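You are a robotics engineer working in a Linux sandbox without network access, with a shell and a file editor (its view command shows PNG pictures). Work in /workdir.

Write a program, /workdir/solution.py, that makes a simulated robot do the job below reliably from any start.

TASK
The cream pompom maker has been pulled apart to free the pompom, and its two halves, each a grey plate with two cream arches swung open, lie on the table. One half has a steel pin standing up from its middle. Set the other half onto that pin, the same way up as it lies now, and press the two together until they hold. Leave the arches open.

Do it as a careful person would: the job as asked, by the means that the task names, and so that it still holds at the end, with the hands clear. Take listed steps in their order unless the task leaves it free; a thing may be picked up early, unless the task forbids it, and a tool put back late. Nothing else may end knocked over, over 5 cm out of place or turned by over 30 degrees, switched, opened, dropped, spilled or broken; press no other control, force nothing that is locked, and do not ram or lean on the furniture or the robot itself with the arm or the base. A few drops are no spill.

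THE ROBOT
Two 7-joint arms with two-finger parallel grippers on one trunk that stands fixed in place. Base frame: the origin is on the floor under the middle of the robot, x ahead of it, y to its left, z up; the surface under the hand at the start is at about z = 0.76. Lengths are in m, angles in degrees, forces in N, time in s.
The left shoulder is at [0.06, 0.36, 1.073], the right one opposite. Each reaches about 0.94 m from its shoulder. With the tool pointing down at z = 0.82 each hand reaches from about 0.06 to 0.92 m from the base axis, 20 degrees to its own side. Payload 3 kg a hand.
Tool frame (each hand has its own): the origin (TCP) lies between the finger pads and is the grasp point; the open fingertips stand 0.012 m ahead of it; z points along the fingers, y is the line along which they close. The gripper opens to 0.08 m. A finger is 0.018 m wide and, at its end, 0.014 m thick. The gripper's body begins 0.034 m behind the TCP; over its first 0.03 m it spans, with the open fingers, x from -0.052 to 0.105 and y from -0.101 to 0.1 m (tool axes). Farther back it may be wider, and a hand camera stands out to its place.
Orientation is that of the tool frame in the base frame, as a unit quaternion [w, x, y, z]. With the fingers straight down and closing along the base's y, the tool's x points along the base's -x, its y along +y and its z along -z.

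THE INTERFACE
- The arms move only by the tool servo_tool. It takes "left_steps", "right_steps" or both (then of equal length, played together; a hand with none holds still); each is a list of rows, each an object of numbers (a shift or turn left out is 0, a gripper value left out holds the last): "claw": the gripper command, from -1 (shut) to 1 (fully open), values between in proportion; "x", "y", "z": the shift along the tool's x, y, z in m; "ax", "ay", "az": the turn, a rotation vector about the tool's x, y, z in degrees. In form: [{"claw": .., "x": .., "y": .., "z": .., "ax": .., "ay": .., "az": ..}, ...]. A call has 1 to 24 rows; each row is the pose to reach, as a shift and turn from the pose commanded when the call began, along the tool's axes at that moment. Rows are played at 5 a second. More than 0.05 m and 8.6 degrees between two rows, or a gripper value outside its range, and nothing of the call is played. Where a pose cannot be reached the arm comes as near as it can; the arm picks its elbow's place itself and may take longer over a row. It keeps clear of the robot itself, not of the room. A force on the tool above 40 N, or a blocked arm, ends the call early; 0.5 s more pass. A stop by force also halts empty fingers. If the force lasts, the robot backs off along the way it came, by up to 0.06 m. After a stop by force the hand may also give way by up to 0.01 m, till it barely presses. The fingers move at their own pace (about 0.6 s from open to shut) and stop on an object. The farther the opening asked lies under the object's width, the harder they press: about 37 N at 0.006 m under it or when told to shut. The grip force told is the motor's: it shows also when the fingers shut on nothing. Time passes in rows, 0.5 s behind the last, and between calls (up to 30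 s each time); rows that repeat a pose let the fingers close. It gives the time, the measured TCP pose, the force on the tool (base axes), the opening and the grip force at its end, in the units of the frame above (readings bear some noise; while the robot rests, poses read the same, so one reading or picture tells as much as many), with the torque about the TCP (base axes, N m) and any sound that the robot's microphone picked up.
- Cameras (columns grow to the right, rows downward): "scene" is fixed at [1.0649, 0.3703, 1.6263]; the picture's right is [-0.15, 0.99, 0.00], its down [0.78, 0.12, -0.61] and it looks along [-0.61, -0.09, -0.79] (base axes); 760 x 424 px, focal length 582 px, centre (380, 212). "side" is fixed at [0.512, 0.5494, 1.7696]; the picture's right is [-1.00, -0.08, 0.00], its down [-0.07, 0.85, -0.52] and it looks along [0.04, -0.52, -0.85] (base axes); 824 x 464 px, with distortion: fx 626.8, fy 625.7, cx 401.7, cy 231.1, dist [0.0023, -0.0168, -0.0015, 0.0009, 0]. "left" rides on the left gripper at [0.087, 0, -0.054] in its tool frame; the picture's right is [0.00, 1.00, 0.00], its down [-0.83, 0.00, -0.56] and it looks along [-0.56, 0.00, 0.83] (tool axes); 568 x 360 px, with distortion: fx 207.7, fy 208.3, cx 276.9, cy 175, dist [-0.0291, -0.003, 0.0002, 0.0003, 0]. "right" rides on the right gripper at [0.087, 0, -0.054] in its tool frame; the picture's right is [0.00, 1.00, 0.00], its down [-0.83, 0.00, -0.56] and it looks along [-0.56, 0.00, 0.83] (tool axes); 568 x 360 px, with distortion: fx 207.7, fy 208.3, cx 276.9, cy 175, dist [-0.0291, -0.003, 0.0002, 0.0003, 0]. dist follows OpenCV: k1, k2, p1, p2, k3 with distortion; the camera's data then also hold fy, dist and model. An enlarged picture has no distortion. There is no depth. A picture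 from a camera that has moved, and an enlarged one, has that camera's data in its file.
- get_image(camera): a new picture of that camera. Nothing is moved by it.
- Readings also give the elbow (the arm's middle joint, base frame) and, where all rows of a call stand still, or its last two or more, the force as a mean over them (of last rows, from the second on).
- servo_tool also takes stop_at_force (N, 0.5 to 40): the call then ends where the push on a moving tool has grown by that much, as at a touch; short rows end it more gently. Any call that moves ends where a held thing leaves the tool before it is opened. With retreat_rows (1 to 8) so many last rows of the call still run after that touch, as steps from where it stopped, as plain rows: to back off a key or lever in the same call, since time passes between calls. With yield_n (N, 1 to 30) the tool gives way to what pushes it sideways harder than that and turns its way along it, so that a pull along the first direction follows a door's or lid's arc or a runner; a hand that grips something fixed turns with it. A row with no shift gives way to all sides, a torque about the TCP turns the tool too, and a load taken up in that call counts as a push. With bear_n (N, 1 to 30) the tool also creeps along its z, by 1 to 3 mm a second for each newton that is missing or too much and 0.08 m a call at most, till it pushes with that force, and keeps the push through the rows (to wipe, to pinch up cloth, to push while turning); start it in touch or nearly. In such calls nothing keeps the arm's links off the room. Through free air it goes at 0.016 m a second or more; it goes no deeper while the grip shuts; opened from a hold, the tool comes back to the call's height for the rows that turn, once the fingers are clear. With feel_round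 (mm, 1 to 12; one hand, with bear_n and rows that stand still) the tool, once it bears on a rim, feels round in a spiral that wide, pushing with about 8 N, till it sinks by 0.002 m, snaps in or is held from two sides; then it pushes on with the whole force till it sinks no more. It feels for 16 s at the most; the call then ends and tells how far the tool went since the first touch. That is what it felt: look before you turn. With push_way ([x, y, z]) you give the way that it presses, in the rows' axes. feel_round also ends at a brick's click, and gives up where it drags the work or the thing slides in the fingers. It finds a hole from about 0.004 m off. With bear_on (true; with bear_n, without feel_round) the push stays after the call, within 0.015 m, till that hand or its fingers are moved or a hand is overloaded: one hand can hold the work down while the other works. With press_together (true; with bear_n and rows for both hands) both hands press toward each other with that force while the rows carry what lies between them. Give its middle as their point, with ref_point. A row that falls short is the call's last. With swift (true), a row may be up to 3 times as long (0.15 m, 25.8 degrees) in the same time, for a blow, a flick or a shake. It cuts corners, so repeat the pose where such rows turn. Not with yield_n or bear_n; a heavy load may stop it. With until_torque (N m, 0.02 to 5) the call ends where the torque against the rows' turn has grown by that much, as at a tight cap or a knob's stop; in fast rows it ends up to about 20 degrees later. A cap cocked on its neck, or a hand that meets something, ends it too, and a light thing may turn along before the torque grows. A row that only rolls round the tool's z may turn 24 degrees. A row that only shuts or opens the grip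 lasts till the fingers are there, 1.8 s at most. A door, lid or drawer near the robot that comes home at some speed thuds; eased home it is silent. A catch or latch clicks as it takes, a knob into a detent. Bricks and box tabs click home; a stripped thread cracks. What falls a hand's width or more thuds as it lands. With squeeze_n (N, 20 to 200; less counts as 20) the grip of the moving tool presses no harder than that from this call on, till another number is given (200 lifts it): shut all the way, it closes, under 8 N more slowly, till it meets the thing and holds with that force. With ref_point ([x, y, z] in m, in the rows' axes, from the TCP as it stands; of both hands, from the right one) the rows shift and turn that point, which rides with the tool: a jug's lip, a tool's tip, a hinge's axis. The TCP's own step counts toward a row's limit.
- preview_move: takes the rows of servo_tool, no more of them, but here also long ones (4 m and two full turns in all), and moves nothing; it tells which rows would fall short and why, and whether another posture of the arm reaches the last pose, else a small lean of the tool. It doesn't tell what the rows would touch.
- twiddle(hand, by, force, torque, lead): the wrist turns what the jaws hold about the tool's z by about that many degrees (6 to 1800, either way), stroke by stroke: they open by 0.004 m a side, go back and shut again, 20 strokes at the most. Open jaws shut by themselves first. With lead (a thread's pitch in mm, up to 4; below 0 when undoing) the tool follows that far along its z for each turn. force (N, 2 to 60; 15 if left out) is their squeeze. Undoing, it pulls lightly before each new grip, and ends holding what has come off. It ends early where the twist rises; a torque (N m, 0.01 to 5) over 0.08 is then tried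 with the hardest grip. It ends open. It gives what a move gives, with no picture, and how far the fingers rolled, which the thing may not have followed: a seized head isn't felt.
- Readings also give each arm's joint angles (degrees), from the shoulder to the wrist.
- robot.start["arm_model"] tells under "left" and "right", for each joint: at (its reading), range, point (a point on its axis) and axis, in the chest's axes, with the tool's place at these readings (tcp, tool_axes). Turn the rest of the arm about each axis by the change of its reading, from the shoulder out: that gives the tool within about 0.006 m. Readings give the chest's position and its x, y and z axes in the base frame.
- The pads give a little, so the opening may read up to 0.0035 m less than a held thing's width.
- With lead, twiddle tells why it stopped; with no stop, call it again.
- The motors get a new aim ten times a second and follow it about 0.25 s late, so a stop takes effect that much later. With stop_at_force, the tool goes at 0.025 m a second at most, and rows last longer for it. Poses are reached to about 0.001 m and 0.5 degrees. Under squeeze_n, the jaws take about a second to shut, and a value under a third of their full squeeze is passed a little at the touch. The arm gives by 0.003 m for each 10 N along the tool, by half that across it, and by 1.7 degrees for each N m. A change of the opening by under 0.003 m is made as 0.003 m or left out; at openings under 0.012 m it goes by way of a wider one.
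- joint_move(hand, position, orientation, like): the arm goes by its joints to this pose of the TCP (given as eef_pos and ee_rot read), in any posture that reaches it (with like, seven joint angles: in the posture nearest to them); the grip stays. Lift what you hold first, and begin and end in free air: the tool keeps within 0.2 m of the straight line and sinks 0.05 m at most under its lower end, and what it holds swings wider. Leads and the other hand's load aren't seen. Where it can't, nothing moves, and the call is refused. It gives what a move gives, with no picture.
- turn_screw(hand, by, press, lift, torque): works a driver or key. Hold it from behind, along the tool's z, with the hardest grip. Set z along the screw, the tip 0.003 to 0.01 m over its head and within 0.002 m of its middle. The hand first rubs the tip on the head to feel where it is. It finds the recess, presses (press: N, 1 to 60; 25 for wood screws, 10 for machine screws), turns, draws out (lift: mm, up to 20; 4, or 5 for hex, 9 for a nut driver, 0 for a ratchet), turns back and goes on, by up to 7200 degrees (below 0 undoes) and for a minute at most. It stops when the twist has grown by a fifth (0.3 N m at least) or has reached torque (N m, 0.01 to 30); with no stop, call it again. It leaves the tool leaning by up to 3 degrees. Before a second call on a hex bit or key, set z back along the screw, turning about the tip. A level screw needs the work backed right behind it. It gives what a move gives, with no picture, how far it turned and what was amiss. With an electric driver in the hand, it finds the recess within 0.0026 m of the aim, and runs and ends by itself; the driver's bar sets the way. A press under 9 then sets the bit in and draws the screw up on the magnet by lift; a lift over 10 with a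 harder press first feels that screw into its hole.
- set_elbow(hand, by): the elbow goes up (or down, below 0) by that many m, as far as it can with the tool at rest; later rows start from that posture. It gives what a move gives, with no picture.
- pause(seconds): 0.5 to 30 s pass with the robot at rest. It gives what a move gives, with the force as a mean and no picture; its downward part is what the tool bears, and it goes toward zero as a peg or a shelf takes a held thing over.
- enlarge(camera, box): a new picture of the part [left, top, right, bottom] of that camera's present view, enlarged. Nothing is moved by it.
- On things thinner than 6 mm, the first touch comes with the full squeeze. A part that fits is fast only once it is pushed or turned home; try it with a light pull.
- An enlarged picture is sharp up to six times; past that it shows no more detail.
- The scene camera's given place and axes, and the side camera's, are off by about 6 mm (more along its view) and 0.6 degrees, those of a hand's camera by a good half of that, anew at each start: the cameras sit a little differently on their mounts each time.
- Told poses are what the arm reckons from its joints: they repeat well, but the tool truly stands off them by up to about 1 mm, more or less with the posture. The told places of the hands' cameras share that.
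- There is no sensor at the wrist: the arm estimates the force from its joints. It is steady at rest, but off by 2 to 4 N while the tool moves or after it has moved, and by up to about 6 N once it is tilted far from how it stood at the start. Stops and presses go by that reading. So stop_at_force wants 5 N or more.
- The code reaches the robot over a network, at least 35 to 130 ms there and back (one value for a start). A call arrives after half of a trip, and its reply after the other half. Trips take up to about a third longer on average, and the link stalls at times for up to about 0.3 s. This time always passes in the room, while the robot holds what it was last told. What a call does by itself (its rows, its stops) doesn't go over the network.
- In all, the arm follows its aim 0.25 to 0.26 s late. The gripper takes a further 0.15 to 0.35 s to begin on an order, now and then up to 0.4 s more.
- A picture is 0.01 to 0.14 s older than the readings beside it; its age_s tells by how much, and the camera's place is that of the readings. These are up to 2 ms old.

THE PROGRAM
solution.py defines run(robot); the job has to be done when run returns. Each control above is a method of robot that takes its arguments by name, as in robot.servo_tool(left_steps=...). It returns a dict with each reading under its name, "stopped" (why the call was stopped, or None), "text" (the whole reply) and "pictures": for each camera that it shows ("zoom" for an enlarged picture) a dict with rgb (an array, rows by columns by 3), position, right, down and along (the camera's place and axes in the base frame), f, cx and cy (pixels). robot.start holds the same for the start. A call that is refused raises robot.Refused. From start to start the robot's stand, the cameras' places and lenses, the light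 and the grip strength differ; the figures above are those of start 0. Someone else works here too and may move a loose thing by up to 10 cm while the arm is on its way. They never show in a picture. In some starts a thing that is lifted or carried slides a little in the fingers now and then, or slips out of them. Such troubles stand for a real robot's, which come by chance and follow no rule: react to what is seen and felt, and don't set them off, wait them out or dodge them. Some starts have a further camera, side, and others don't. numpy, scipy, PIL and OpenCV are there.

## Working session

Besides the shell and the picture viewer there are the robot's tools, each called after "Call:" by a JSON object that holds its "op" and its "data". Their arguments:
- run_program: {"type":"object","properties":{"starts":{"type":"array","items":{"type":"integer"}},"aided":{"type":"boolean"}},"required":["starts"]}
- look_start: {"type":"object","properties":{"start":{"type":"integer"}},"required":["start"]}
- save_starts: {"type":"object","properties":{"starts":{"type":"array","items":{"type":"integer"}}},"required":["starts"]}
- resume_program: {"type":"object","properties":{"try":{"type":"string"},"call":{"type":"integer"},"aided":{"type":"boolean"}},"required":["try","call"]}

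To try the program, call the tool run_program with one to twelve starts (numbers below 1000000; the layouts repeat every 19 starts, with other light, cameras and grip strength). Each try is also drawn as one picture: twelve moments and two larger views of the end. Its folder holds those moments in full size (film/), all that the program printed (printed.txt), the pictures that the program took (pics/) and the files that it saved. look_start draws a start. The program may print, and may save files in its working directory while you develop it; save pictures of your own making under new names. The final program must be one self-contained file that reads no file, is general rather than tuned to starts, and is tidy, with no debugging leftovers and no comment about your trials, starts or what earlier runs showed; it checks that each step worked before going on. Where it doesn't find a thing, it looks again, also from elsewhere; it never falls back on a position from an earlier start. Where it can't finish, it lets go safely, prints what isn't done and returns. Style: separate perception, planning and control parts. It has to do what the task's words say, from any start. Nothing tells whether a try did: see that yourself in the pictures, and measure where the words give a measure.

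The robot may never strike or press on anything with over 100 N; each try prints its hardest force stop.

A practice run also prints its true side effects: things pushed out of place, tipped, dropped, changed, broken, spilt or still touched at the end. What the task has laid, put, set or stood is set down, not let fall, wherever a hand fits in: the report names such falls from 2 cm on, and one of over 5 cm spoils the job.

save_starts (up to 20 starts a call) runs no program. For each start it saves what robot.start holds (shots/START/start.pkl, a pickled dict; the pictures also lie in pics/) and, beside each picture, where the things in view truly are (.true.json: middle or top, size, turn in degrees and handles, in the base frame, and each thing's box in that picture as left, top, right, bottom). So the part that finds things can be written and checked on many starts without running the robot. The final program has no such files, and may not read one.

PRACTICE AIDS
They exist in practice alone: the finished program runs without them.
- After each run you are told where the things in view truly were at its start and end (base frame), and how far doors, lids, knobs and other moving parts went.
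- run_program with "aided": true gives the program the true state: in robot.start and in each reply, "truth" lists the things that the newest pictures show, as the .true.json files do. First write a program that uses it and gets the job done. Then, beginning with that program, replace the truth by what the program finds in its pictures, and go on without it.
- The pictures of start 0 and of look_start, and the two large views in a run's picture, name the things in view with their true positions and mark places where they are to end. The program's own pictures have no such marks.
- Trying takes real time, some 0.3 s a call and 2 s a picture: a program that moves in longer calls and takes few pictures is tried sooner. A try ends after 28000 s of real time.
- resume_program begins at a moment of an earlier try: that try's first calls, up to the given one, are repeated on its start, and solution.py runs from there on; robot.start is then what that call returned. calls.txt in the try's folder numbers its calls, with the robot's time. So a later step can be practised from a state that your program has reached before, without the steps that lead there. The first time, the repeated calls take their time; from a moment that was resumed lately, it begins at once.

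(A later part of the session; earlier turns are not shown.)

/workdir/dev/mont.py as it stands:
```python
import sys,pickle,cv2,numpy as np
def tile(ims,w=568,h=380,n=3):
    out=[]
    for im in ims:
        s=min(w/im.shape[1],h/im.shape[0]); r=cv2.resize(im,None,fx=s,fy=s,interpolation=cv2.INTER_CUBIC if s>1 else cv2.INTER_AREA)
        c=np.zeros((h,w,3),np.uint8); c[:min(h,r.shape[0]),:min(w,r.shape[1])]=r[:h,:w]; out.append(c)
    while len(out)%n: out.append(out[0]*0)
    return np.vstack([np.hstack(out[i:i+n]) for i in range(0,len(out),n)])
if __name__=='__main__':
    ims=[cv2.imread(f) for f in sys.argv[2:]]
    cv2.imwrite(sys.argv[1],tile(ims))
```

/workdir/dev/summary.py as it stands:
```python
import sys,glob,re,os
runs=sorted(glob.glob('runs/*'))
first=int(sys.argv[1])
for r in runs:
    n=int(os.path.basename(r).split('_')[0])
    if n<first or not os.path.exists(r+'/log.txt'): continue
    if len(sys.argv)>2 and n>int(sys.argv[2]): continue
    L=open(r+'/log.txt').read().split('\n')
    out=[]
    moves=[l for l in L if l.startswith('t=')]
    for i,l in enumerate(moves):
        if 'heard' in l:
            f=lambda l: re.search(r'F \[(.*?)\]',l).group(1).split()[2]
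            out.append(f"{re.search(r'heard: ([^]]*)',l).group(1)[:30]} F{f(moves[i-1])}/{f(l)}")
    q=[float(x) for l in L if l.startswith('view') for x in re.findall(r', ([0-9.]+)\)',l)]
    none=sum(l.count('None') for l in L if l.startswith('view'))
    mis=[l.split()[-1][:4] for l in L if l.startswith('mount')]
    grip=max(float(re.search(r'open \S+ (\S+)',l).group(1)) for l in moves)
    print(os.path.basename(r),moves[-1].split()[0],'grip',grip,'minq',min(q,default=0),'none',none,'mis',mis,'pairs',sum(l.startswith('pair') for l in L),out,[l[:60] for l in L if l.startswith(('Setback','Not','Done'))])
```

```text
truly, parts that move: cream first upper arch turns from 0 (shut) to 180 (open) degrees: 172 at the start, 172 to 172 on the way, 172 at the end; red first upper arch turns from 0 (shut) to 180 (open) degrees: 0 at the start, 0 to 0 on the way, 0 at the end; red second upper arch turns from 0 (shut) to 180 (open) degrees: -0 at the start, -0 to -0 on the way, -0 at the end; red first lower arch turns from 0 (shut) to 180 (open) degrees: 0 at the start, 0 to 0 on the way, 0 at the end; red second lower arch turns from 0 (shut) to 180 (open) degrees: -0 at the start, -0 to -0 on the way, -0 at the end; cream second lower arch turns from 0 (shut) to 180 (open) degrees: 168 at the start, 168 to 168 on the way, 168 at the end; cream second upper arch turns from 0 (shut) to 180 (open) degrees: 168 at the start, 168 to 168 on the way, 168 at the end; orange first upper arch turns from 0 (shut) to 180 (open) degrees: 0 at the start, 0 to 0 on the way, 0 at the end
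Done: the halves are pressed together and hold.

start 17: the program ran to its end; ended at 77 s after 52 calls; force stops 0; side effects: none; picture: runs/015_start17/film.png
truly, at the start (base frame, m): cream first upper arch middle [0.705, -0.173, 0.765], turned to 172.0 degrees (shut 0.0, open 180.0); pompom maker half middle [0.7, -0.09, 0.768], turned -90.0 degrees; loose yarn middle [0.807, -0.371, 0.773]; pompom maker half middle [0.7, 0.41, 0.785], turned -78.0 degrees; index card middle [0.675, -0.505, 0.761], turned -87.0 degrees; red first upper arch middle [0.694, 0.405, 0.782], turned to 0.0 degrees (shut 0.0, open 180.0); red first lower arch middle [0.694, 0.405, 0.771], turned to 0.0 degrees (shut 0.0, open 180.0); red second upper arch middle [0.706, 0.415, 0.782], turned to -0.0 degrees (shut 0.0, open 180.0); cream second upper arch middle [0.697, -0.007, 0.765], turned to 168.0 degrees (shut 0.0, open 180.0); red second lower arch middle [0.706, 0.415, 0.771], turned to -0.0 degrees (shut 0.0, open 180.0); pompom maker middle [0.7, 0.41, 0.768], turned -78.0 degrees; rubber stamp middle [0.78, -0.545, 0.798], turned -84.0 degrees; yarn snippet middle [0.77, 0.35, 0.761], turned 4.0 degrees; cream second lower arch middle [0.739, 0.11, 0.772], turned to 168.0 degrees (shut 0.0, open 180.0); yarn winder spindle middle [0.875, -0.535, 0.83], turned to 0.0 degrees (shut 0.0, open 360.0); pompom hanging loop middle [0.825, -0.001, 0.765]
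truly, at the end (base frame, m): pompom maker half middle [0.822, 0.115, 0.785], turned 1.0 degrees; pompom middle [0.809, 0.048, 0.786]; pompom maker middle [0.822, 0.115, 0.768], turned 1.0 degrees; cream second upper arch middle [0.739, 0.111, 0.781], turned to 168.0 degrees (shut 0.0, open 180.0); cream first upper arch middle [0.905, 0.121, 0.781], turned to 172.0 degrees (shut 0.0, open 180.0); cream second lower arch middle [0.739, 0.111, 0.772], turned to 168.0 degrees (shut 0.0, open 180.0); cream first lower arch middle [0.905, 0.121, 0.772], turned to 172.0 degrees (shut 0.0, open 180.0); long pompom tie middle [0.859, 0.044, 0.765]; short pompom tie middle [0.855, 0.044, 0.763]; yarn snippet middle [0.858, 0.198, 0.761], turned -98.0 degrees; pompom hanging loop middle [0.825, -0.001, 0.765]; pompom tie middle [0.819, 0.355, 0.764]; yarn snippet middle [0.77, 0.35, 0.761], turned 4.0 degrees; cereal bowl middle [1.07, 0.04, 0.794], turned -90.0 degrees; pompom middle [0.846, 0.402, 0.78]; pompom maker half middle [0.7, 0.41, 0.785], turned -78.0 degrees
truly, parts that move: cream first upper arch turns from 0 (shut) to 180 (open) degrees: 172 at the start, 172 to 172 on the way, 172 at the end; red first upper arch turns from 0 (shut) to 180 (open) degrees: 0 at the start, 0 to 0 on the way, 0 at the end; red first lower arch turns from 0 (shut) to 180 (open) degrees: 0 at the start, 0 to 0 on the way, 0 at the end; red second upper arch turns from 0 (shut) to 180 (open) degrees: -0 at the start, -0 to -0 on the way, -0 at the end; cream second upper arch turns from 0 (shut) to 180 (open) degrees: 168 at the start, 168 to 168 on the way, 168 at the end; red second lower arch turns from 0 (shut) to 180 (open) degrees: -0 at the start, -0 to -0 on the way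, -0 at the end; cream second lower arch turns from 0 (shut) to 180 (open) degrees: 168 at the start, 168 to 168 on the way, 168 at the end; yarn winder spindle turns from 0 (shut) to 360 (open) degrees: 0 at the start, 0 to 0 on the way, 0 at the end
Done: the halves are pressed together and hold.

start 18: the program ran to its end; ended at 75 s after 55 calls; force stops 0; side effects: none; picture: runs/015_start18/film.png
truly, at the start (base frame, m): cream first upper arch middle [0.705, -0.173, 0.765], turned to 172.0 degrees (shut 0.0, open 180.0); pompom maker half middle [0.7, -0.09, 0.768], turned -90.0 degrees; red first upper arch middle [0.694, 0.405, 0.782], turned to 0.0 degrees (shut 0.0, open 180.0); pompom maker half middle [0.7, 0.41, 0.785], turned -78.0 degrees; red first lower arch middle [0.694, 0.405, 0.771], turned to 0.0 degrees (shut 0.0, open 180.0); cream second lower arch middle [0.739, 0.11, 0.772], turned to 168.0 degrees (shut 0.0, open 180.0); red second upper arch middle [0.706, 0.415, 0.782], turned to -0.0 degrees (shut 0.0, open 180.0); pompom maker middle [0.7, 0.41, 0.768], turned -78.0 degrees; red second lower arch middle [0.706, 0.415, 0.771], turned to -0.0 degrees (shut 0.0, open 180.0); cream second upper arch middle [0.697, -0.007, 0.765], turned to 168.0 degrees (shut 0.0, open 180.0); yarn snippet middle [0.77, 0.35, 0.761], turned 4.0 degrees; loose yarn middle [0.807, -0.371, 0.773]; index card middle [0.675, -0.505, 0.761], turned -87.0 degrees; pompom middle [0.809, 0.048, 0.786]; pompom maker middle [0.822, 0.114, 0.768], turned 1.0 degrees; pompom tie middle [0.818, 0.355, 0.764]
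truly, at the end (base frame, m): pompom maker half middle [0.822, 0.115, 0.785], turned 1.0 degrees; pompom middle [0.809, 0.048, 0.786]; pompom maker middle [0.822, 0.115, 0.768], turned 1.0 degrees; cream first upper arch middle [0.905, 0.121, 0.781], turned to 172.0 degrees (shut 0.0, open 180.0); cream second upper arch middle [0.739, 0.111, 0.781], turned to 168.0 degrees (shut 0.0, open 180.0); cream first lower arch middle [0.905, 0.121, 0.772], turned to 172.0 degrees (shut 0.0, open 180.0); cream second lower arch middle [0.739, 0.111, 0.772], turned to 168.0 degrees (shut 0.0, open 180.0); long pompom tie middle [0.859, 0.044, 0.765]; short pompom tie middle [0.855, 0.044, 0.763]; yarn snippet middle [0.858, 0.198, 0.761], turned -98.0 degrees; pompom hanging loop middle [0.825, -0.001, 0.765]; pompom tie middle [0.818, 0.355, 0.764]; yarn snippet middle [0.77, 0.35, 0.761], turned 4.0 degrees; cereal bowl middle [1.07, 0.04, 0.794], turned -90.0 degrees; pompom middle [0.846, 0.402, 0.78]; pompom maker half middle [0.7, 0.41, 0.785], turned -78.0 degrees
truly, parts that move: cream first upper arch turns from 0 (shut) to 180 (open) degrees: 172 at the start, 172 to 172 on the way, 172 at the end; red first upper arch turns from 0 (shut) to 180 (open) degrees: 0 at the start, 0 to 0 on the way, 0 at the end; red first lower arch turns from 0 (shut) to 180 (open) degrees: 0 at the start, 0 to 0 on the way, 0 at the end; cream second lower arch turns from 0 (shut) to 180 (open) degrees: 168 at the start, 168 to 168 on the way, 168 at the end; red second upper arch turns from 0 (shut) to 180 (open) degrees: -0 at the start, -0 to -0 on the way, -0 at the end; red second lower arch turns from 0 (shut) to 180 (open) degrees: -0 at the start, -0 to -0 on the way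, -0 at the end; cream second upper arch turns from 0 (shut) to 180 (open) degrees: 168 at the start, 168 to 168 on the way, 168 at the end; cream first lower arch turns from 0 (shut) to 180 (open) degrees: 172 at the start, 172 to 172 on the way, 172 at the end
Done: the halves are pressed together and hold.
```

```bash
cd /workdir; python3 dev/summary.py 15
```

```text
015_start10 t=75.0 grip 37.0 minq 0.81 none 0 mis ['2.75'] pairs 6 ["snap' F20.5/21.9"] ['Done: the halves are pressed together and hold.']
015_start11 t=505.4 grip 40.5 minq 0.77 none 36 mis ['2.49'] pairs 6 ["snap' F21.3/23.4"] ['Setback: the halves do not hold together.', 'Setback: both halves were not found.', 'Setback: the left arm was stopped: stopped in row 4 (left ha', 'Setback: both halves were not found.', 'Setback: both halves were not found.', 'Setback: both halves were not found.', 'Not done: the halves are not joined.']
015_start12 t=79.5 grip 37.8 minq 0.85 none 0 mis ['2.66'] pairs 6 ["snap' F19./20.7"] ['Done: the halves are pressed together and hold.']
015_start13 t=73.9 grip 42.3 minq 0.82 none 0 mis ['2.03'] pairs 6 ["snap' F20.5/22."] ['Done: the halves are pressed together and hold.']
015_start14 t=75.8 grip 38.0 minq 0.86 none 0 mis ['3.25'] pairs 6 ["snap' F22.6/24.8"] ['Done: the halves are pressed together and hold.']
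015_start15 t=75.3 grip 37.5 minq 0.9 none 0 mis ['2.85'] pairs 6 ["snap' F23./24.5"] ['Done: the halves are pressed together and hold.']
015_start16 t=76.2 grip 33.5 minq 0.87 none 0 mis ['2.86'] pairs 6 ["snap' F22.5/22.9"] ['Done: the halves are pressed together and hold.']
015_start17 t=76.8 grip 42.4 minq 0.85 none 0 mis ['3.26'] pairs 6 ["snap' F22.1/23.6"] ['Done: the halves are pressed together and hold.']
015_start18 t=74.9 grip 42.0 minq 0.79 none 0 mis ['2.81'] pairs 8 ["snap' F18.7/20.6"] ['Done: the halves are pressed together and hold.']
015_start7 t=75.0 grip 35.4 minq 0.83 none 0 mis ['2.84'] pairs 6 ["snap' F19.6/19.9"] ['Done: the halves are pressed together and hold.']
015_start8 t=78.5 grip 36.4 minq 0.83 none 0 mis ['2.96'] pairs 8 ["snap' F21./21.2"] ['Done: the halves are pressed together and hold.']
015_start9 t=79.0 grip 34.5 minq 0.84 none 0 mis ['2.67'] pairs 6 ["snap' F18.2/20.7"] ['Done: the halves are pressed together and hold.']
```

```bash
cd /workdir && sed -n '/^plan/,$p' runs/015_start11/log.txt | head -75 | cut -c1-190; python3 dev/mont.py view/m.png runs/015_start11/dbg1[3-9].png runs/015_start11/dbg2[0-4].png; grep -n -B3 -A3 "force on the tool" runs/015_start11/log.txt | cut -c1-200
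```

```text
plan 0.3816837596171909 [ 0.2 -0.2 -1. ] -225.09220664312664
t=36.1 l pos [700.4 -91.  853.1] err [ 0.1 -0.2  0.8] [ 0.1 -0.1  0.1] F [ 0.6  1.1 -0.4] open 0.0801 0.0  
t=37.9 l pos [700.3 -90.9 852.9] err [-0.  -0.1  0.6] [ 0.1 -0.1  0.1] F [ 0.7  1.2 -0.4] open 0.0619 0.0  
view 10 [('loose', 0.98)]
t=40.9 l pos [701.  -90.7 802.5] err [0.3 0.1 0.3] [ 0.1 -0.1  0.1] F [0.2 0.8 1.1] open 0.0619 0.0  
view 11 [('loose', 0.97)]
t=42.9 l pos [700.6 -91.3 777.7] err [-0.1 -0.6  0.4] [ 0.2 -0.2 -0.1] F [1.5 1.1 0.7] open 0.0619 0.1  
view 12 [('loose', 0.96)]
t=45.3 l pos [701.  -91.1 777.8] err [ 0.3 -0.4  0.5] [ 0.   0.1 -0.2] F [ 0.   1.  -0.8] open 0.0455 40.0  
seat 0.3380191180418111 180
t=47.5 l pos [700.7 -90.7 850.3] err [ 0.  -0.   0.7] [ 0.   0.1 -0.2] F [ 1.5 -0.3 -1.2] open 0.0455 39.8  
t=52.0 l pos [823.3 113.  850.8] err [ 0.2 -0.2  0.7] [-0.   0.  -0.3] F [ 0.2 -1.1 -0.5] open 0.0455 40.2  
view 13 [('loose', 1.0), ('half ', 0.85)]
pair [ 0.5 -2.1 85.3] slant [0.1 0.3] [-0. -0.] twist -0.3 grip [-1.8  1.3  2.2] low [822.9 113.4 762.9]
t=54.1 l pos [822.6 115.  814.3] err [-0.  -0.2  0.5] [-0.1 -0.2 -0.1] F [0.9 0.4 0.5] open 0.0455 39.7  
view 14 [('loose', 1.0), ('half ', 0.93)]
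pair [-0.2 -0.1 48.8] slant [-0.3  0. ] [-0.  0.] twist -0.3 grip [-1.8  1.3  2.4] low [823.1 113.5 762.6]
t=55.4 l pos [822.5 115.3 806.8] err [-0.4 -0.1  0.3] [-0.3 -0.1 -0.3] F [-0.8  0.9  0.6] open 0.0455 39.6  
view 15 [('loose', 1.0), ('half ', 0.93)]
pair [-0.4  0.3 41.3] slant [0.1 0.2] [0. 0.] twist -0.0 grip [-1.7  1.2  2.6] low [823.1 113.5 762.6]
t=56.9 l pos [822.9 115.4 798.4] err [-0.3  0.3  0.4] [ 0.   0.3 -0.2] F [ 0.4 -0.5  0.2] open 0.0455 39.7  
view 16 [('loose', 1.0), ('half ', 0.92)]
pair [-0.  -0.3 33. ] slant [ 0.3 -0.4] [ 0. -0.] twist -0.6 grip [-1.8  1.5  2.1] low [823.2 113.8 762.9]
t=58.5 l pos [823.7 115.1 796.1] err [ 0.5 -0.   3.1] [-0.1 -0.  -0.1] F [-0.3 -0.3  3.5] open 0.0455 39.9  
t=59.9 l pos [824.  114.8 795.9] err [ 1.6 -0.6  4.9] [-0.2 -0.3 -0.2] F [ 0.1 -0.3  6.7] open 0.0455 39.9  
t=61.3 l pos [823.3 114.9 795.9] err [ 2.  -1.1  6.9] [-0.4 -0.3 -0.3] F [ 1.5 -0.6  8.5] open 0.0455 39.7  
t=62.7 l pos [823.  115.2 795.8] err [ 2.1 -1.3  8.8] [-0.4 -0.3 -0.3] F [-0.6 -1.4 11.2] open 0.0455 40.0  
t=64.1 l pos [823.1 115.1 795.8] err [ 2.3 -1.6 10.8] [-0.4 -0.3 -0.1] F [ 0.3 -0.7 13.7] open 0.0455 40.2  
t=65.5 l pos [823.2 115.3 795.7] err [ 2.6 -1.7 12.7] [-0.5 -0.5 -0.2] F [ 0.1 -1.1 16.2] open 0.0455 40.5  
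t=67.0 l pos [823.5 115.3 795.7] err [ 3.2 -1.8 14.7] [-0.7 -0.5 -0.2] F [-0.4 -1.  19. ] open 0.0455 39.4  
t=68.4 l pos [823.6 114.9 795.6] err [ 3.9 -2.3 16.6] [-0.6 -0.6 -0.3] F [ 0.4 -0.5 21.3] open 0.0455 40.4  
t=69.8 l pos [823.2 115.  794.6] err [ 4.2 -2.7 17.6] [-0.5 -0.7 -0.3] F [ 0.2 -1.1 23.4] open 0.0455 40.1  ['heard: snap']
t=71.3 l pos [822.9 115.1 795.2] err [-0.3 -0.   0.2] [-0.   0.1 -0.2] F [ 0.5 -0.7  1. ] open 0.0455 39.8  
snapped True
view 17 [('loose', 1.0), ('half ', 0.92)]
pair [ 0.1 -0.5 29.2] slant [ 0.3 -0.4] [ 0. -0.] twist -1.8 grip [-1.7  1.5  2.4] low [823.2 113.9 763.3]
t=72.8 l pos [823.  115.4 801.6] err [-0.2  0.3  0.6] [ 0.   0.3 -0.2] F [ 0.6 -0.2  0. ] open 0.0455 40.2  
view 18 [('loose', 1.0), ('half ', 0.77)]
pair [ 2.3  0.6 34.6] slant [ 0.4 -0.3] [ 0. -0.] twist 0.2 grip [-2.   1.1  2.1] low [820.6 113.1 764.4]
t=74.4 l pos [823.2 115.3 795.5] err [-0.   0.2  0.5] [ 0.   0.3 -0.2] F [ 2.  -0.5  0.7] open 0.0455 40.1  
Setback: the halves do not hold together.
t=76.2 l pos [823.3 114.9 850.6] err [ 0.1 -0.2  0.6] [-0.   0.1 -0.2] F [ 0.9 -0.8 -0.9] open 0.0455 39.8  
t=80.8 l pos [702.8 -91.1 850.7] err [0.  0.  0.2] [0.1 0.  0.2] F [1.6 1.1 0.2] open 0.0455 39.7  
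t=84.1 l pos [703.1 -91.6 794.5] err [0. 0. 0.] [0. 0. 0.] F [0.8 1.1 1.1] open 0.0455 40.2 stopped in row 13 (left hand): the force on the tool changed by as much as was asked; the commande
t=85.9 l pos [703.  -90.9 794.5] err [-0.1  0.7  0. ] [0. 0. 0.] F [0.8 0.7 0.6] open 0.0577 0.1  
t=88.1 l pos [702.5 -90.9 869.3] err [-0.6  0.7 -0.2] [0. 0. 0.] F [ 1.3 -0.7 -0.8] open 0.0577 0.0  
t=89.5 l pos [700.  -90.2 860.2] err [-0.7  0.9  0.2] [-0.3 -0.2 -0.1] F [1.1 1.1 0. ] open 0.0577 0.1  
view 19 [('loose', 0.91)]
view 20 [('loose', 0.93)]
noted loose half [702.5 -91.5 792.1] 90.2 0.7 0.93 [(array([811.2,  52.1, 788. ]), 35)]
t=94.6 l pos [823.4 113.6 859.5] err [ 0.4  0.4 -0.5] [-0.4  0.1 -0.2] F [ 0.7 -1.1  1.1] open 0.0577 0.1  
view 21 [None]
t=99.2 l pos [822.9 113.9 999.8] err [-0.1  0.7 -0.2] [-0.1  0.2 -0.3] F [ 1.7  0.3 -0.1] open 0.0577 0.0  
t=101.6 l pos [700.6 -90.1 999.9] err [-0.1  1.  -0.1] [ 0.   0.1 -0.1] F [ 1.4 -0.1 -0.1] open 0.0577 0.1  
t=104.6 l pos [ 576.9 -321.3 1000.2] err [-1.4  1.2  0.2] [-0.   0.   0.1] F [1.9 1.  0.5] open 0.0577 0.0  
t=106.5 l pos [ 577.2 -321.5  860.3] err [-1.1  1.   0.3] [-0.   0.   0.1] F [1.2 1.1 0. ] open 0.0577 0.1  
view 22 [None]
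t=110.7 l pos [ 537.7 -348.7  860.5] err [-1.2  0.9  0.5] [-0.1  0.1 -0.2] F [1.3 1.8 1. ] open 0.0577 0.0  
view 23 [None]
t=115.8 l pos [ 537.2 -347.8 1000.6] err [-1.7  1.8  0.6] [-0.1  0.1 -0.2] F [ 1.3  1.3 -0.3] open 0.0577 0.0  
t=120.4 l pos [823.7 114.1 999.4] err [ 0.7  0.9 -0.6] [-0.2 -0.3 -0.4] F [ 1.5  0.  -0.8] open 0.0577 0.1  
t=125.0 l pos [ 577.  -320.9 1000.8] err [-1.3  1.6  0.8] [-0.3 -0.3 -0.2] F [2.1 0.9 0.1] open 0.0577 0.1  
t=126.8 l pos [ 577.  -321.6  860.5] err [-1.3  0.9  0.5] [-0.2 -0.1 -0.1] F [1.4 1.2 1.6] open 0.0577 0.0  
view 24 [None]
t=131.5 l pos [ 576.6 -320.9 1000.8] err [-1.7  1.6  0.8] [-0.2 -0.1 -0.1] F [ 1.6 -0.1 -1. ] open 0.0577 0.0  
t=134.4 l pos [ 600.2    0.9 1000.4] err [0.2 0.9 0.4] [-0.2 -0.1 -0.1] F [ 0.4  0.9 -0.3] open 0.0577 0.1  
t=138.2 l pos [ 331.  -239.7 1000.1] err [-1.   2.3  0.1] [ 0.1 -0.2 -0.1] F [0.1 1.4 0.2] open 0.0577 0.0  
t=140.1 l pos [ 330.6 -240.   859.7] err [-1.4  2.  -0.3] [ 0.1 -0.2 -0.1] F [1.1 1.2 0.9] open 0.0577 0.1  
view 25 [None]
t=144.5 l pos [ 349.2 -144.5  860.4] err [-0.8  1.5  0.4] [-0.2  0.1 -0.4] F [0.8 0.7 0.3] open 0.0577 0.1  
view 26 [None]
t=149.0 l pos [ 266.9 -214.   860. ] err [-1.1  2.   0. ] [-0.  -0.1  0. ] F [ 1.6  1.1 -0.1] open 0.0577 0.0  
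view 27 [None]
t=153.7 l pos [ 267.  -213.7 1000.2] err [-1.   2.3  0.2] [-0.1 -0.1 -0.1] F [-0.3  1.1 -0.2] open 0.0577 0.1  
t=158.5 l pos [601.4 251.2 999.6] err [ 1.4  1.2 -0.4] [-0.1  0.1 -0.4] F [ 0.2 -1.5  1.1] open 0.0577 0.0  
62-Setback: the halves do not hold together.
63-t=76.2 l pos [823.3 114.9 850.6] err [ 0.1 -0.2  0.6] [-0.   0.1 -0.2] F [ 0.9 -0.8 -0.9] open 0.0455 39.8  
64-t=80.8 l pos [702.8 -91.1 850.7] err [0.  0.  0.2] [0.1 0.  0.2] F [1.6 1.1 0.2] open 0.0455 39.7  
65:t=84.1 l pos [703.1 -91.6 794.5] err [0. 0. 0.] [0. 0. 0.] F [0.8 1.1 1.1] open 0.0455 40.2 stopped in row 13 (left hand): the force on the tool changed by as much as was asked; the commanded pose 
66-t=85.9 l pos [703.  -90.9 794.5] err [-0.1  0.7  0. ] [0. 0. 0.] F [0.8 0.7 0.6] open 0.0577 0.1  
67-t=88.1 l pos [702.5 -90.9 869.3] err [-0.6  0.7 -0.2] [0. 0. 0.] F [ 1.3 -0.7 -0.8] open 0.0577 0.0  
68-t=89.5 l pos [700.  -90.2 860.2] err [-0.7  0.9  0.2] [-0.3 -0.2 -0.1] F [1.1 1.1 0. ] open 0.0577 0.1  
--
112-t=199.6 l pos [ 411.7 -416.2  860.7] err [9.7 8.6 0.7] [-0.1 -0.   0.8] F [1.  0.5 1. ] open 0.0577 0.1  
113-t=200.4 l pos [ 411.7 -416.2  860.7] err [  9.7   8.6 -74.3] [-0.1 -0.   0.8] F [1.  0.4 1. ] open 0.0577 0.0  
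114-t=204.4 l pos [714.  -68.  860.2] err [  6.   12.  -74.8] [-0.3  0.2  0.5] F [ 1.5  0.1 -0.1] open 0.0577 0.1  
115:t=205.6 l pos [714.  -69.4 807.6] err [0. 0. 0.] [0. 0. 0.] F [0.4 0.3 2.6] open 0.0577 0.2 stopped in row 4 (left hand): the force on the tool passed its limit at 40 N (the readings are from afte
116:Setback: the left arm was stopped: stopped in row 4 (left hand): the force on the tool passed its limit at 40 N (the readings are from after the stop); the commanded pose is now the measured one.
117-t=207.1 l pos [714.1 -69.2 807.7] err [0.1 0.2 0.1] [ 0.1 -0.1  0. ] F [0.  0.2 1.1] open 0.0577 0.2  ['stops so far: 1, the hardest at 40 N']
118-t=209.3 l pos [714.3 -69.  882.2] err [ 0.3  0.4 -0.4] [ 0.1 -0.1  0. ] F [ 1.   0.5 -0.3] open 0.0577 0.0  ['stops so far: 1, the hardest at 40 N']
119-t=210.3 l pos [708.3 -80.  882.8] err [ 0.3 -0.   0.2] [-0.1 -0.3  0.1] F [ 0.5 -0.4 -0.8] open 0.0577 0.0  ['stops so far: 1, the hardest at 40 N']
```

View /workdir/view/m.png

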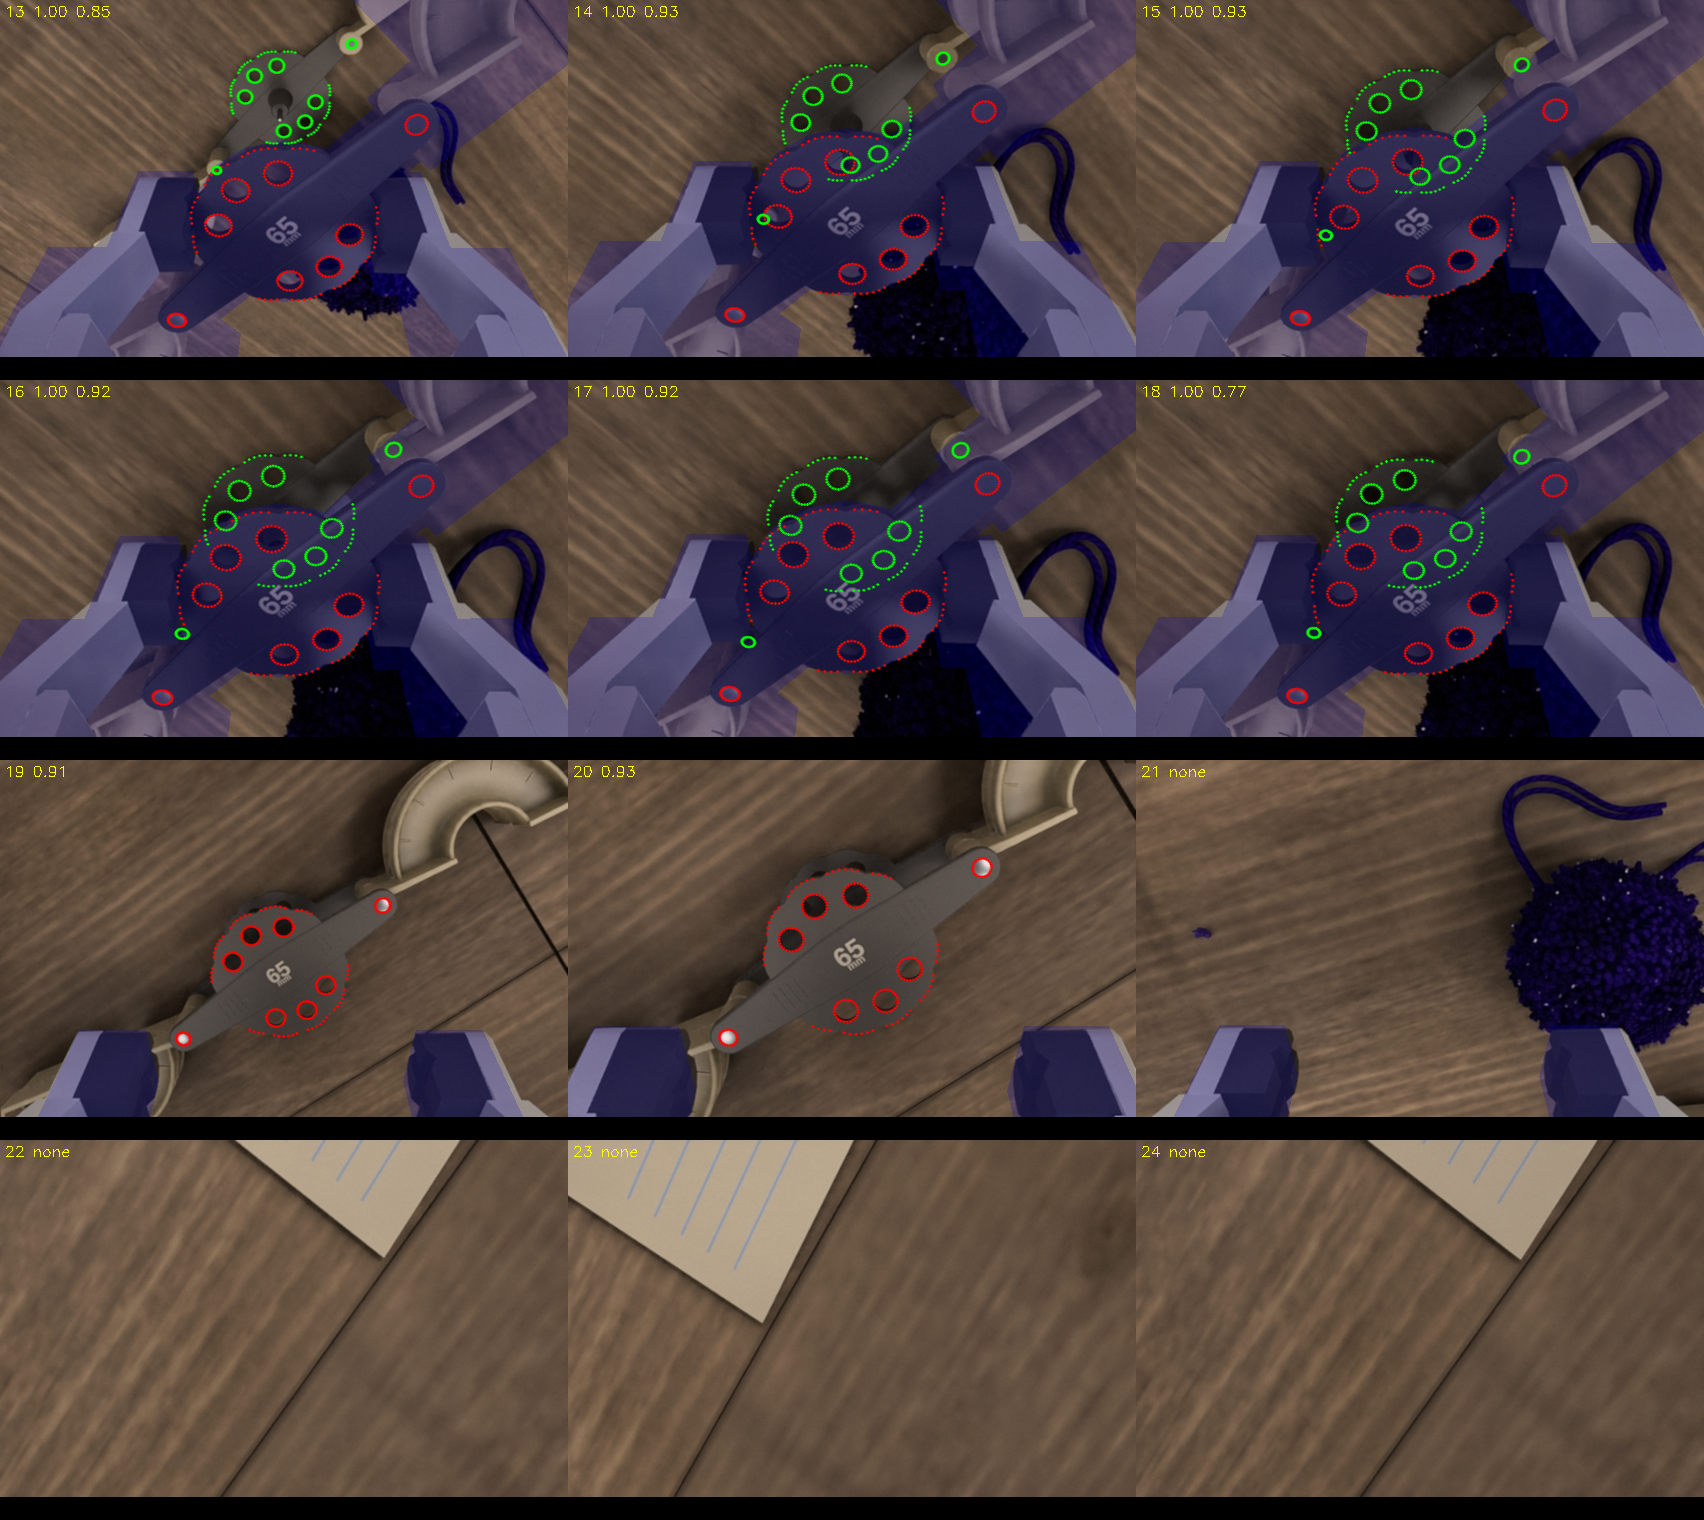

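```bash
cd /workdir && sed -n 104,114p runs/015_start11/log.txt | cut -c1-300; for s in 8 18; do grep ^pair runs/015_start$s/log.txt | cut -c1-130; done; grep -h ^pair runs/01[345]*/log.txt | awk '{print}' | grep -o 'twist \S*' | sort | uniq -c | sort -k3 -n | tr '\n' ' '
```

```text
t=183.2 l pos [653.3  83.7 999.8] err [ 0.3  0.7 -0.2] [-0.2 -0.3 -0.3] F [2.1 2.  0.7] open 0.0577 0.0  
t=186.4 l pos [ 598.5 -249.1  999.7] err [-1.5  0.9 -0.3] [ 0.   0.1 -0.3] F [0.6 0.9 0.7] open 0.0577 0.1  
t=188.2 l pos [ 576.5 -321.5 1000.1] err [-1.8  1.   0.1] [-0.3 -0.1 -0.2] F [1.4 1.2 0.6] open 0.0577 0.0  
t=190.1 l pos [ 576.9 -321.1  860.2] err [-1.4  1.4  0.2] [-0.3 -0.1 -0. ] F [0.7 0.8 1.3] open 0.0577 0.1  
view 30 [None]
t=195.2 l pos [ 412.2 -415.9  860.7] err [10.2  8.9  0.7] [-0.1 -0.2  0.9] F [1.2 0.3 1.2] open 0.0577 0.2  
view 31 [None]
Setback: both halves were not found.
t=199.6 l pos [ 411.7 -416.2  860.7] err [9.7 8.6 0.7] [-0.1 -0.   0.8] F [1.  0.5 1. ] open 0.0577 0.1  
t=200.4 l pos [ 411.7 -416.2  860.7] err [  9.7   8.6 -74.3] [-0.1 -0.   0.8] F [1.  0.4 1. ] open 0.0577 0.0  
t=204.4 l pos [714.  -68.  860.2] err [  6.   12.  -74.8] [-0.3  0.2  0.5] F [ 1.5  0.1 -0.1] open 0.0577 0.1  
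pair [ 0.5  2.6 87.5] slant [-0.2  0.6] [0. 0.] twist -0.2 grip [ 1.4 -0.7  2.7] low [822.4 116.  762.1]
pair [ 1.1 -0.5 48.8] slant [0.1 0.2] [-0.  0.] twist -0.0 grip [ 1.4 -0.5  2.8] low [822.3 116.  762.1]
pair [-0.8  0.3 40.6] slant [ 0.2 -0.4] [-0. -0.] twist -0.1 grip [ 1.  -0.7  2.7] low [822.2 116.2 762.7]
pair [-0.1 -0.2 46.4] slant [-0.2  0.1] [-0. -0.] twist 0.0 grip [ 1.6 -0.8  2.3] low [822.3 116.1 762.3]
pair [-0.1 -0.4 42.2] slant [-0.1  0.1] [-0. -0.] twist 0.1 grip [ 1.3 -0.8  2.7] low [822.1 116.2 762.5]
pair [ 0.1  0.  32.3] slant [-0.2 -0.1] [ 0. -0.] twist -0.3 grip [ 1.5 -0.8  2.9] low [823.1 116.7 762.4]
pair [-0.3 -0.6 28.7] slant [ 0.  -0.3] [-0.  0.] twist 0.1 grip [ 1.4 -0.5  2.8] low [823.3 116.8 763.3]
pair [-0.1 -0.5 29. ] slant [ 0.1 -0.3] [ 0. -0.] twist -0.1 grip [ 1.4 -0.7  2.7] low [822.4 116.9 768.9]
pair [-0.3 -1.8 87.2] slant [-0.3  0.4] [0. 0.] twist -0.5 grip [-0.9  1.   1.5] low [822.  113.2 762.4]
pair [-0.2 -0.4 49.7] slant [-0.1  0.1] [-0.  0.] twist -0.2 grip [-1.1  1.1  1.2] low [822.  113.  762.4]
pair [ 0.2  0.9 40.8] slant [-0. -0.] [-0.  0.] twist -0.0 grip [-1.   0.7  1.4] low [821.8 113.2 762.2]
pair [ 0.1 -0.7 46. ] slant [-0.   0.1] [-0.  0.] twist -0.2 grip [-1.   0.9  1.3] low [822.  113.2 762.4]
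pair [-0.5  0.1 42.1] slant [-0.1  0. ] [-0.  0.] twist 0.1 grip [-1.2  0.6  1.3] low [821.7 113.2 762.3]
pair [ 0.3 -0.2 32.9] slant [ 0.3 -0.5] [-0.  0.] twist -0.5 grip [-1.1  0.8  1.3] low [821.7 113.7 762. ]
pair [ 0.2 -0.4 29.7] slant [ 0.2 -0.4] [-0. -0.] twist -0.4 grip [-1.2  0.6  1.1] low [822.4 113.7 762.6]
pair [-0.  -0.6 29. ] slant [ 0.2 -0.5] [ 0. -0.] twist -0.5 grip [-0.6  0.7  1.3] low [822.2 114.3 768.6]
      2 twist -6.3       1 twist -6.2       1 twist -6.1       1 twist -5.9       2 twist -5.0       1 twist -4.9       1 twist -4.7       1 twist -4.6       1 twist -4.5       1 twist -2.9       1 twist -1.8       1 twist -1.2       1 twist -1.1       2 twist -1.0       1 twist -0.9       3 twist -0.8       1 twist -0.7       4 twist -0.6       6 twist -0.5       5 twist -0.4       7 twist -0.3      10 twist -0.2      14 twist -0.1       6 twist 0.0       9 twist -0.0      18 twist 0.1       4 twist 0.2       6 twist 0.3       1 twist 0.4       1 twist 6.4       1 twist 6.7       2 twist 7.8       1 twist 7.9       1 twist 8.2 
```

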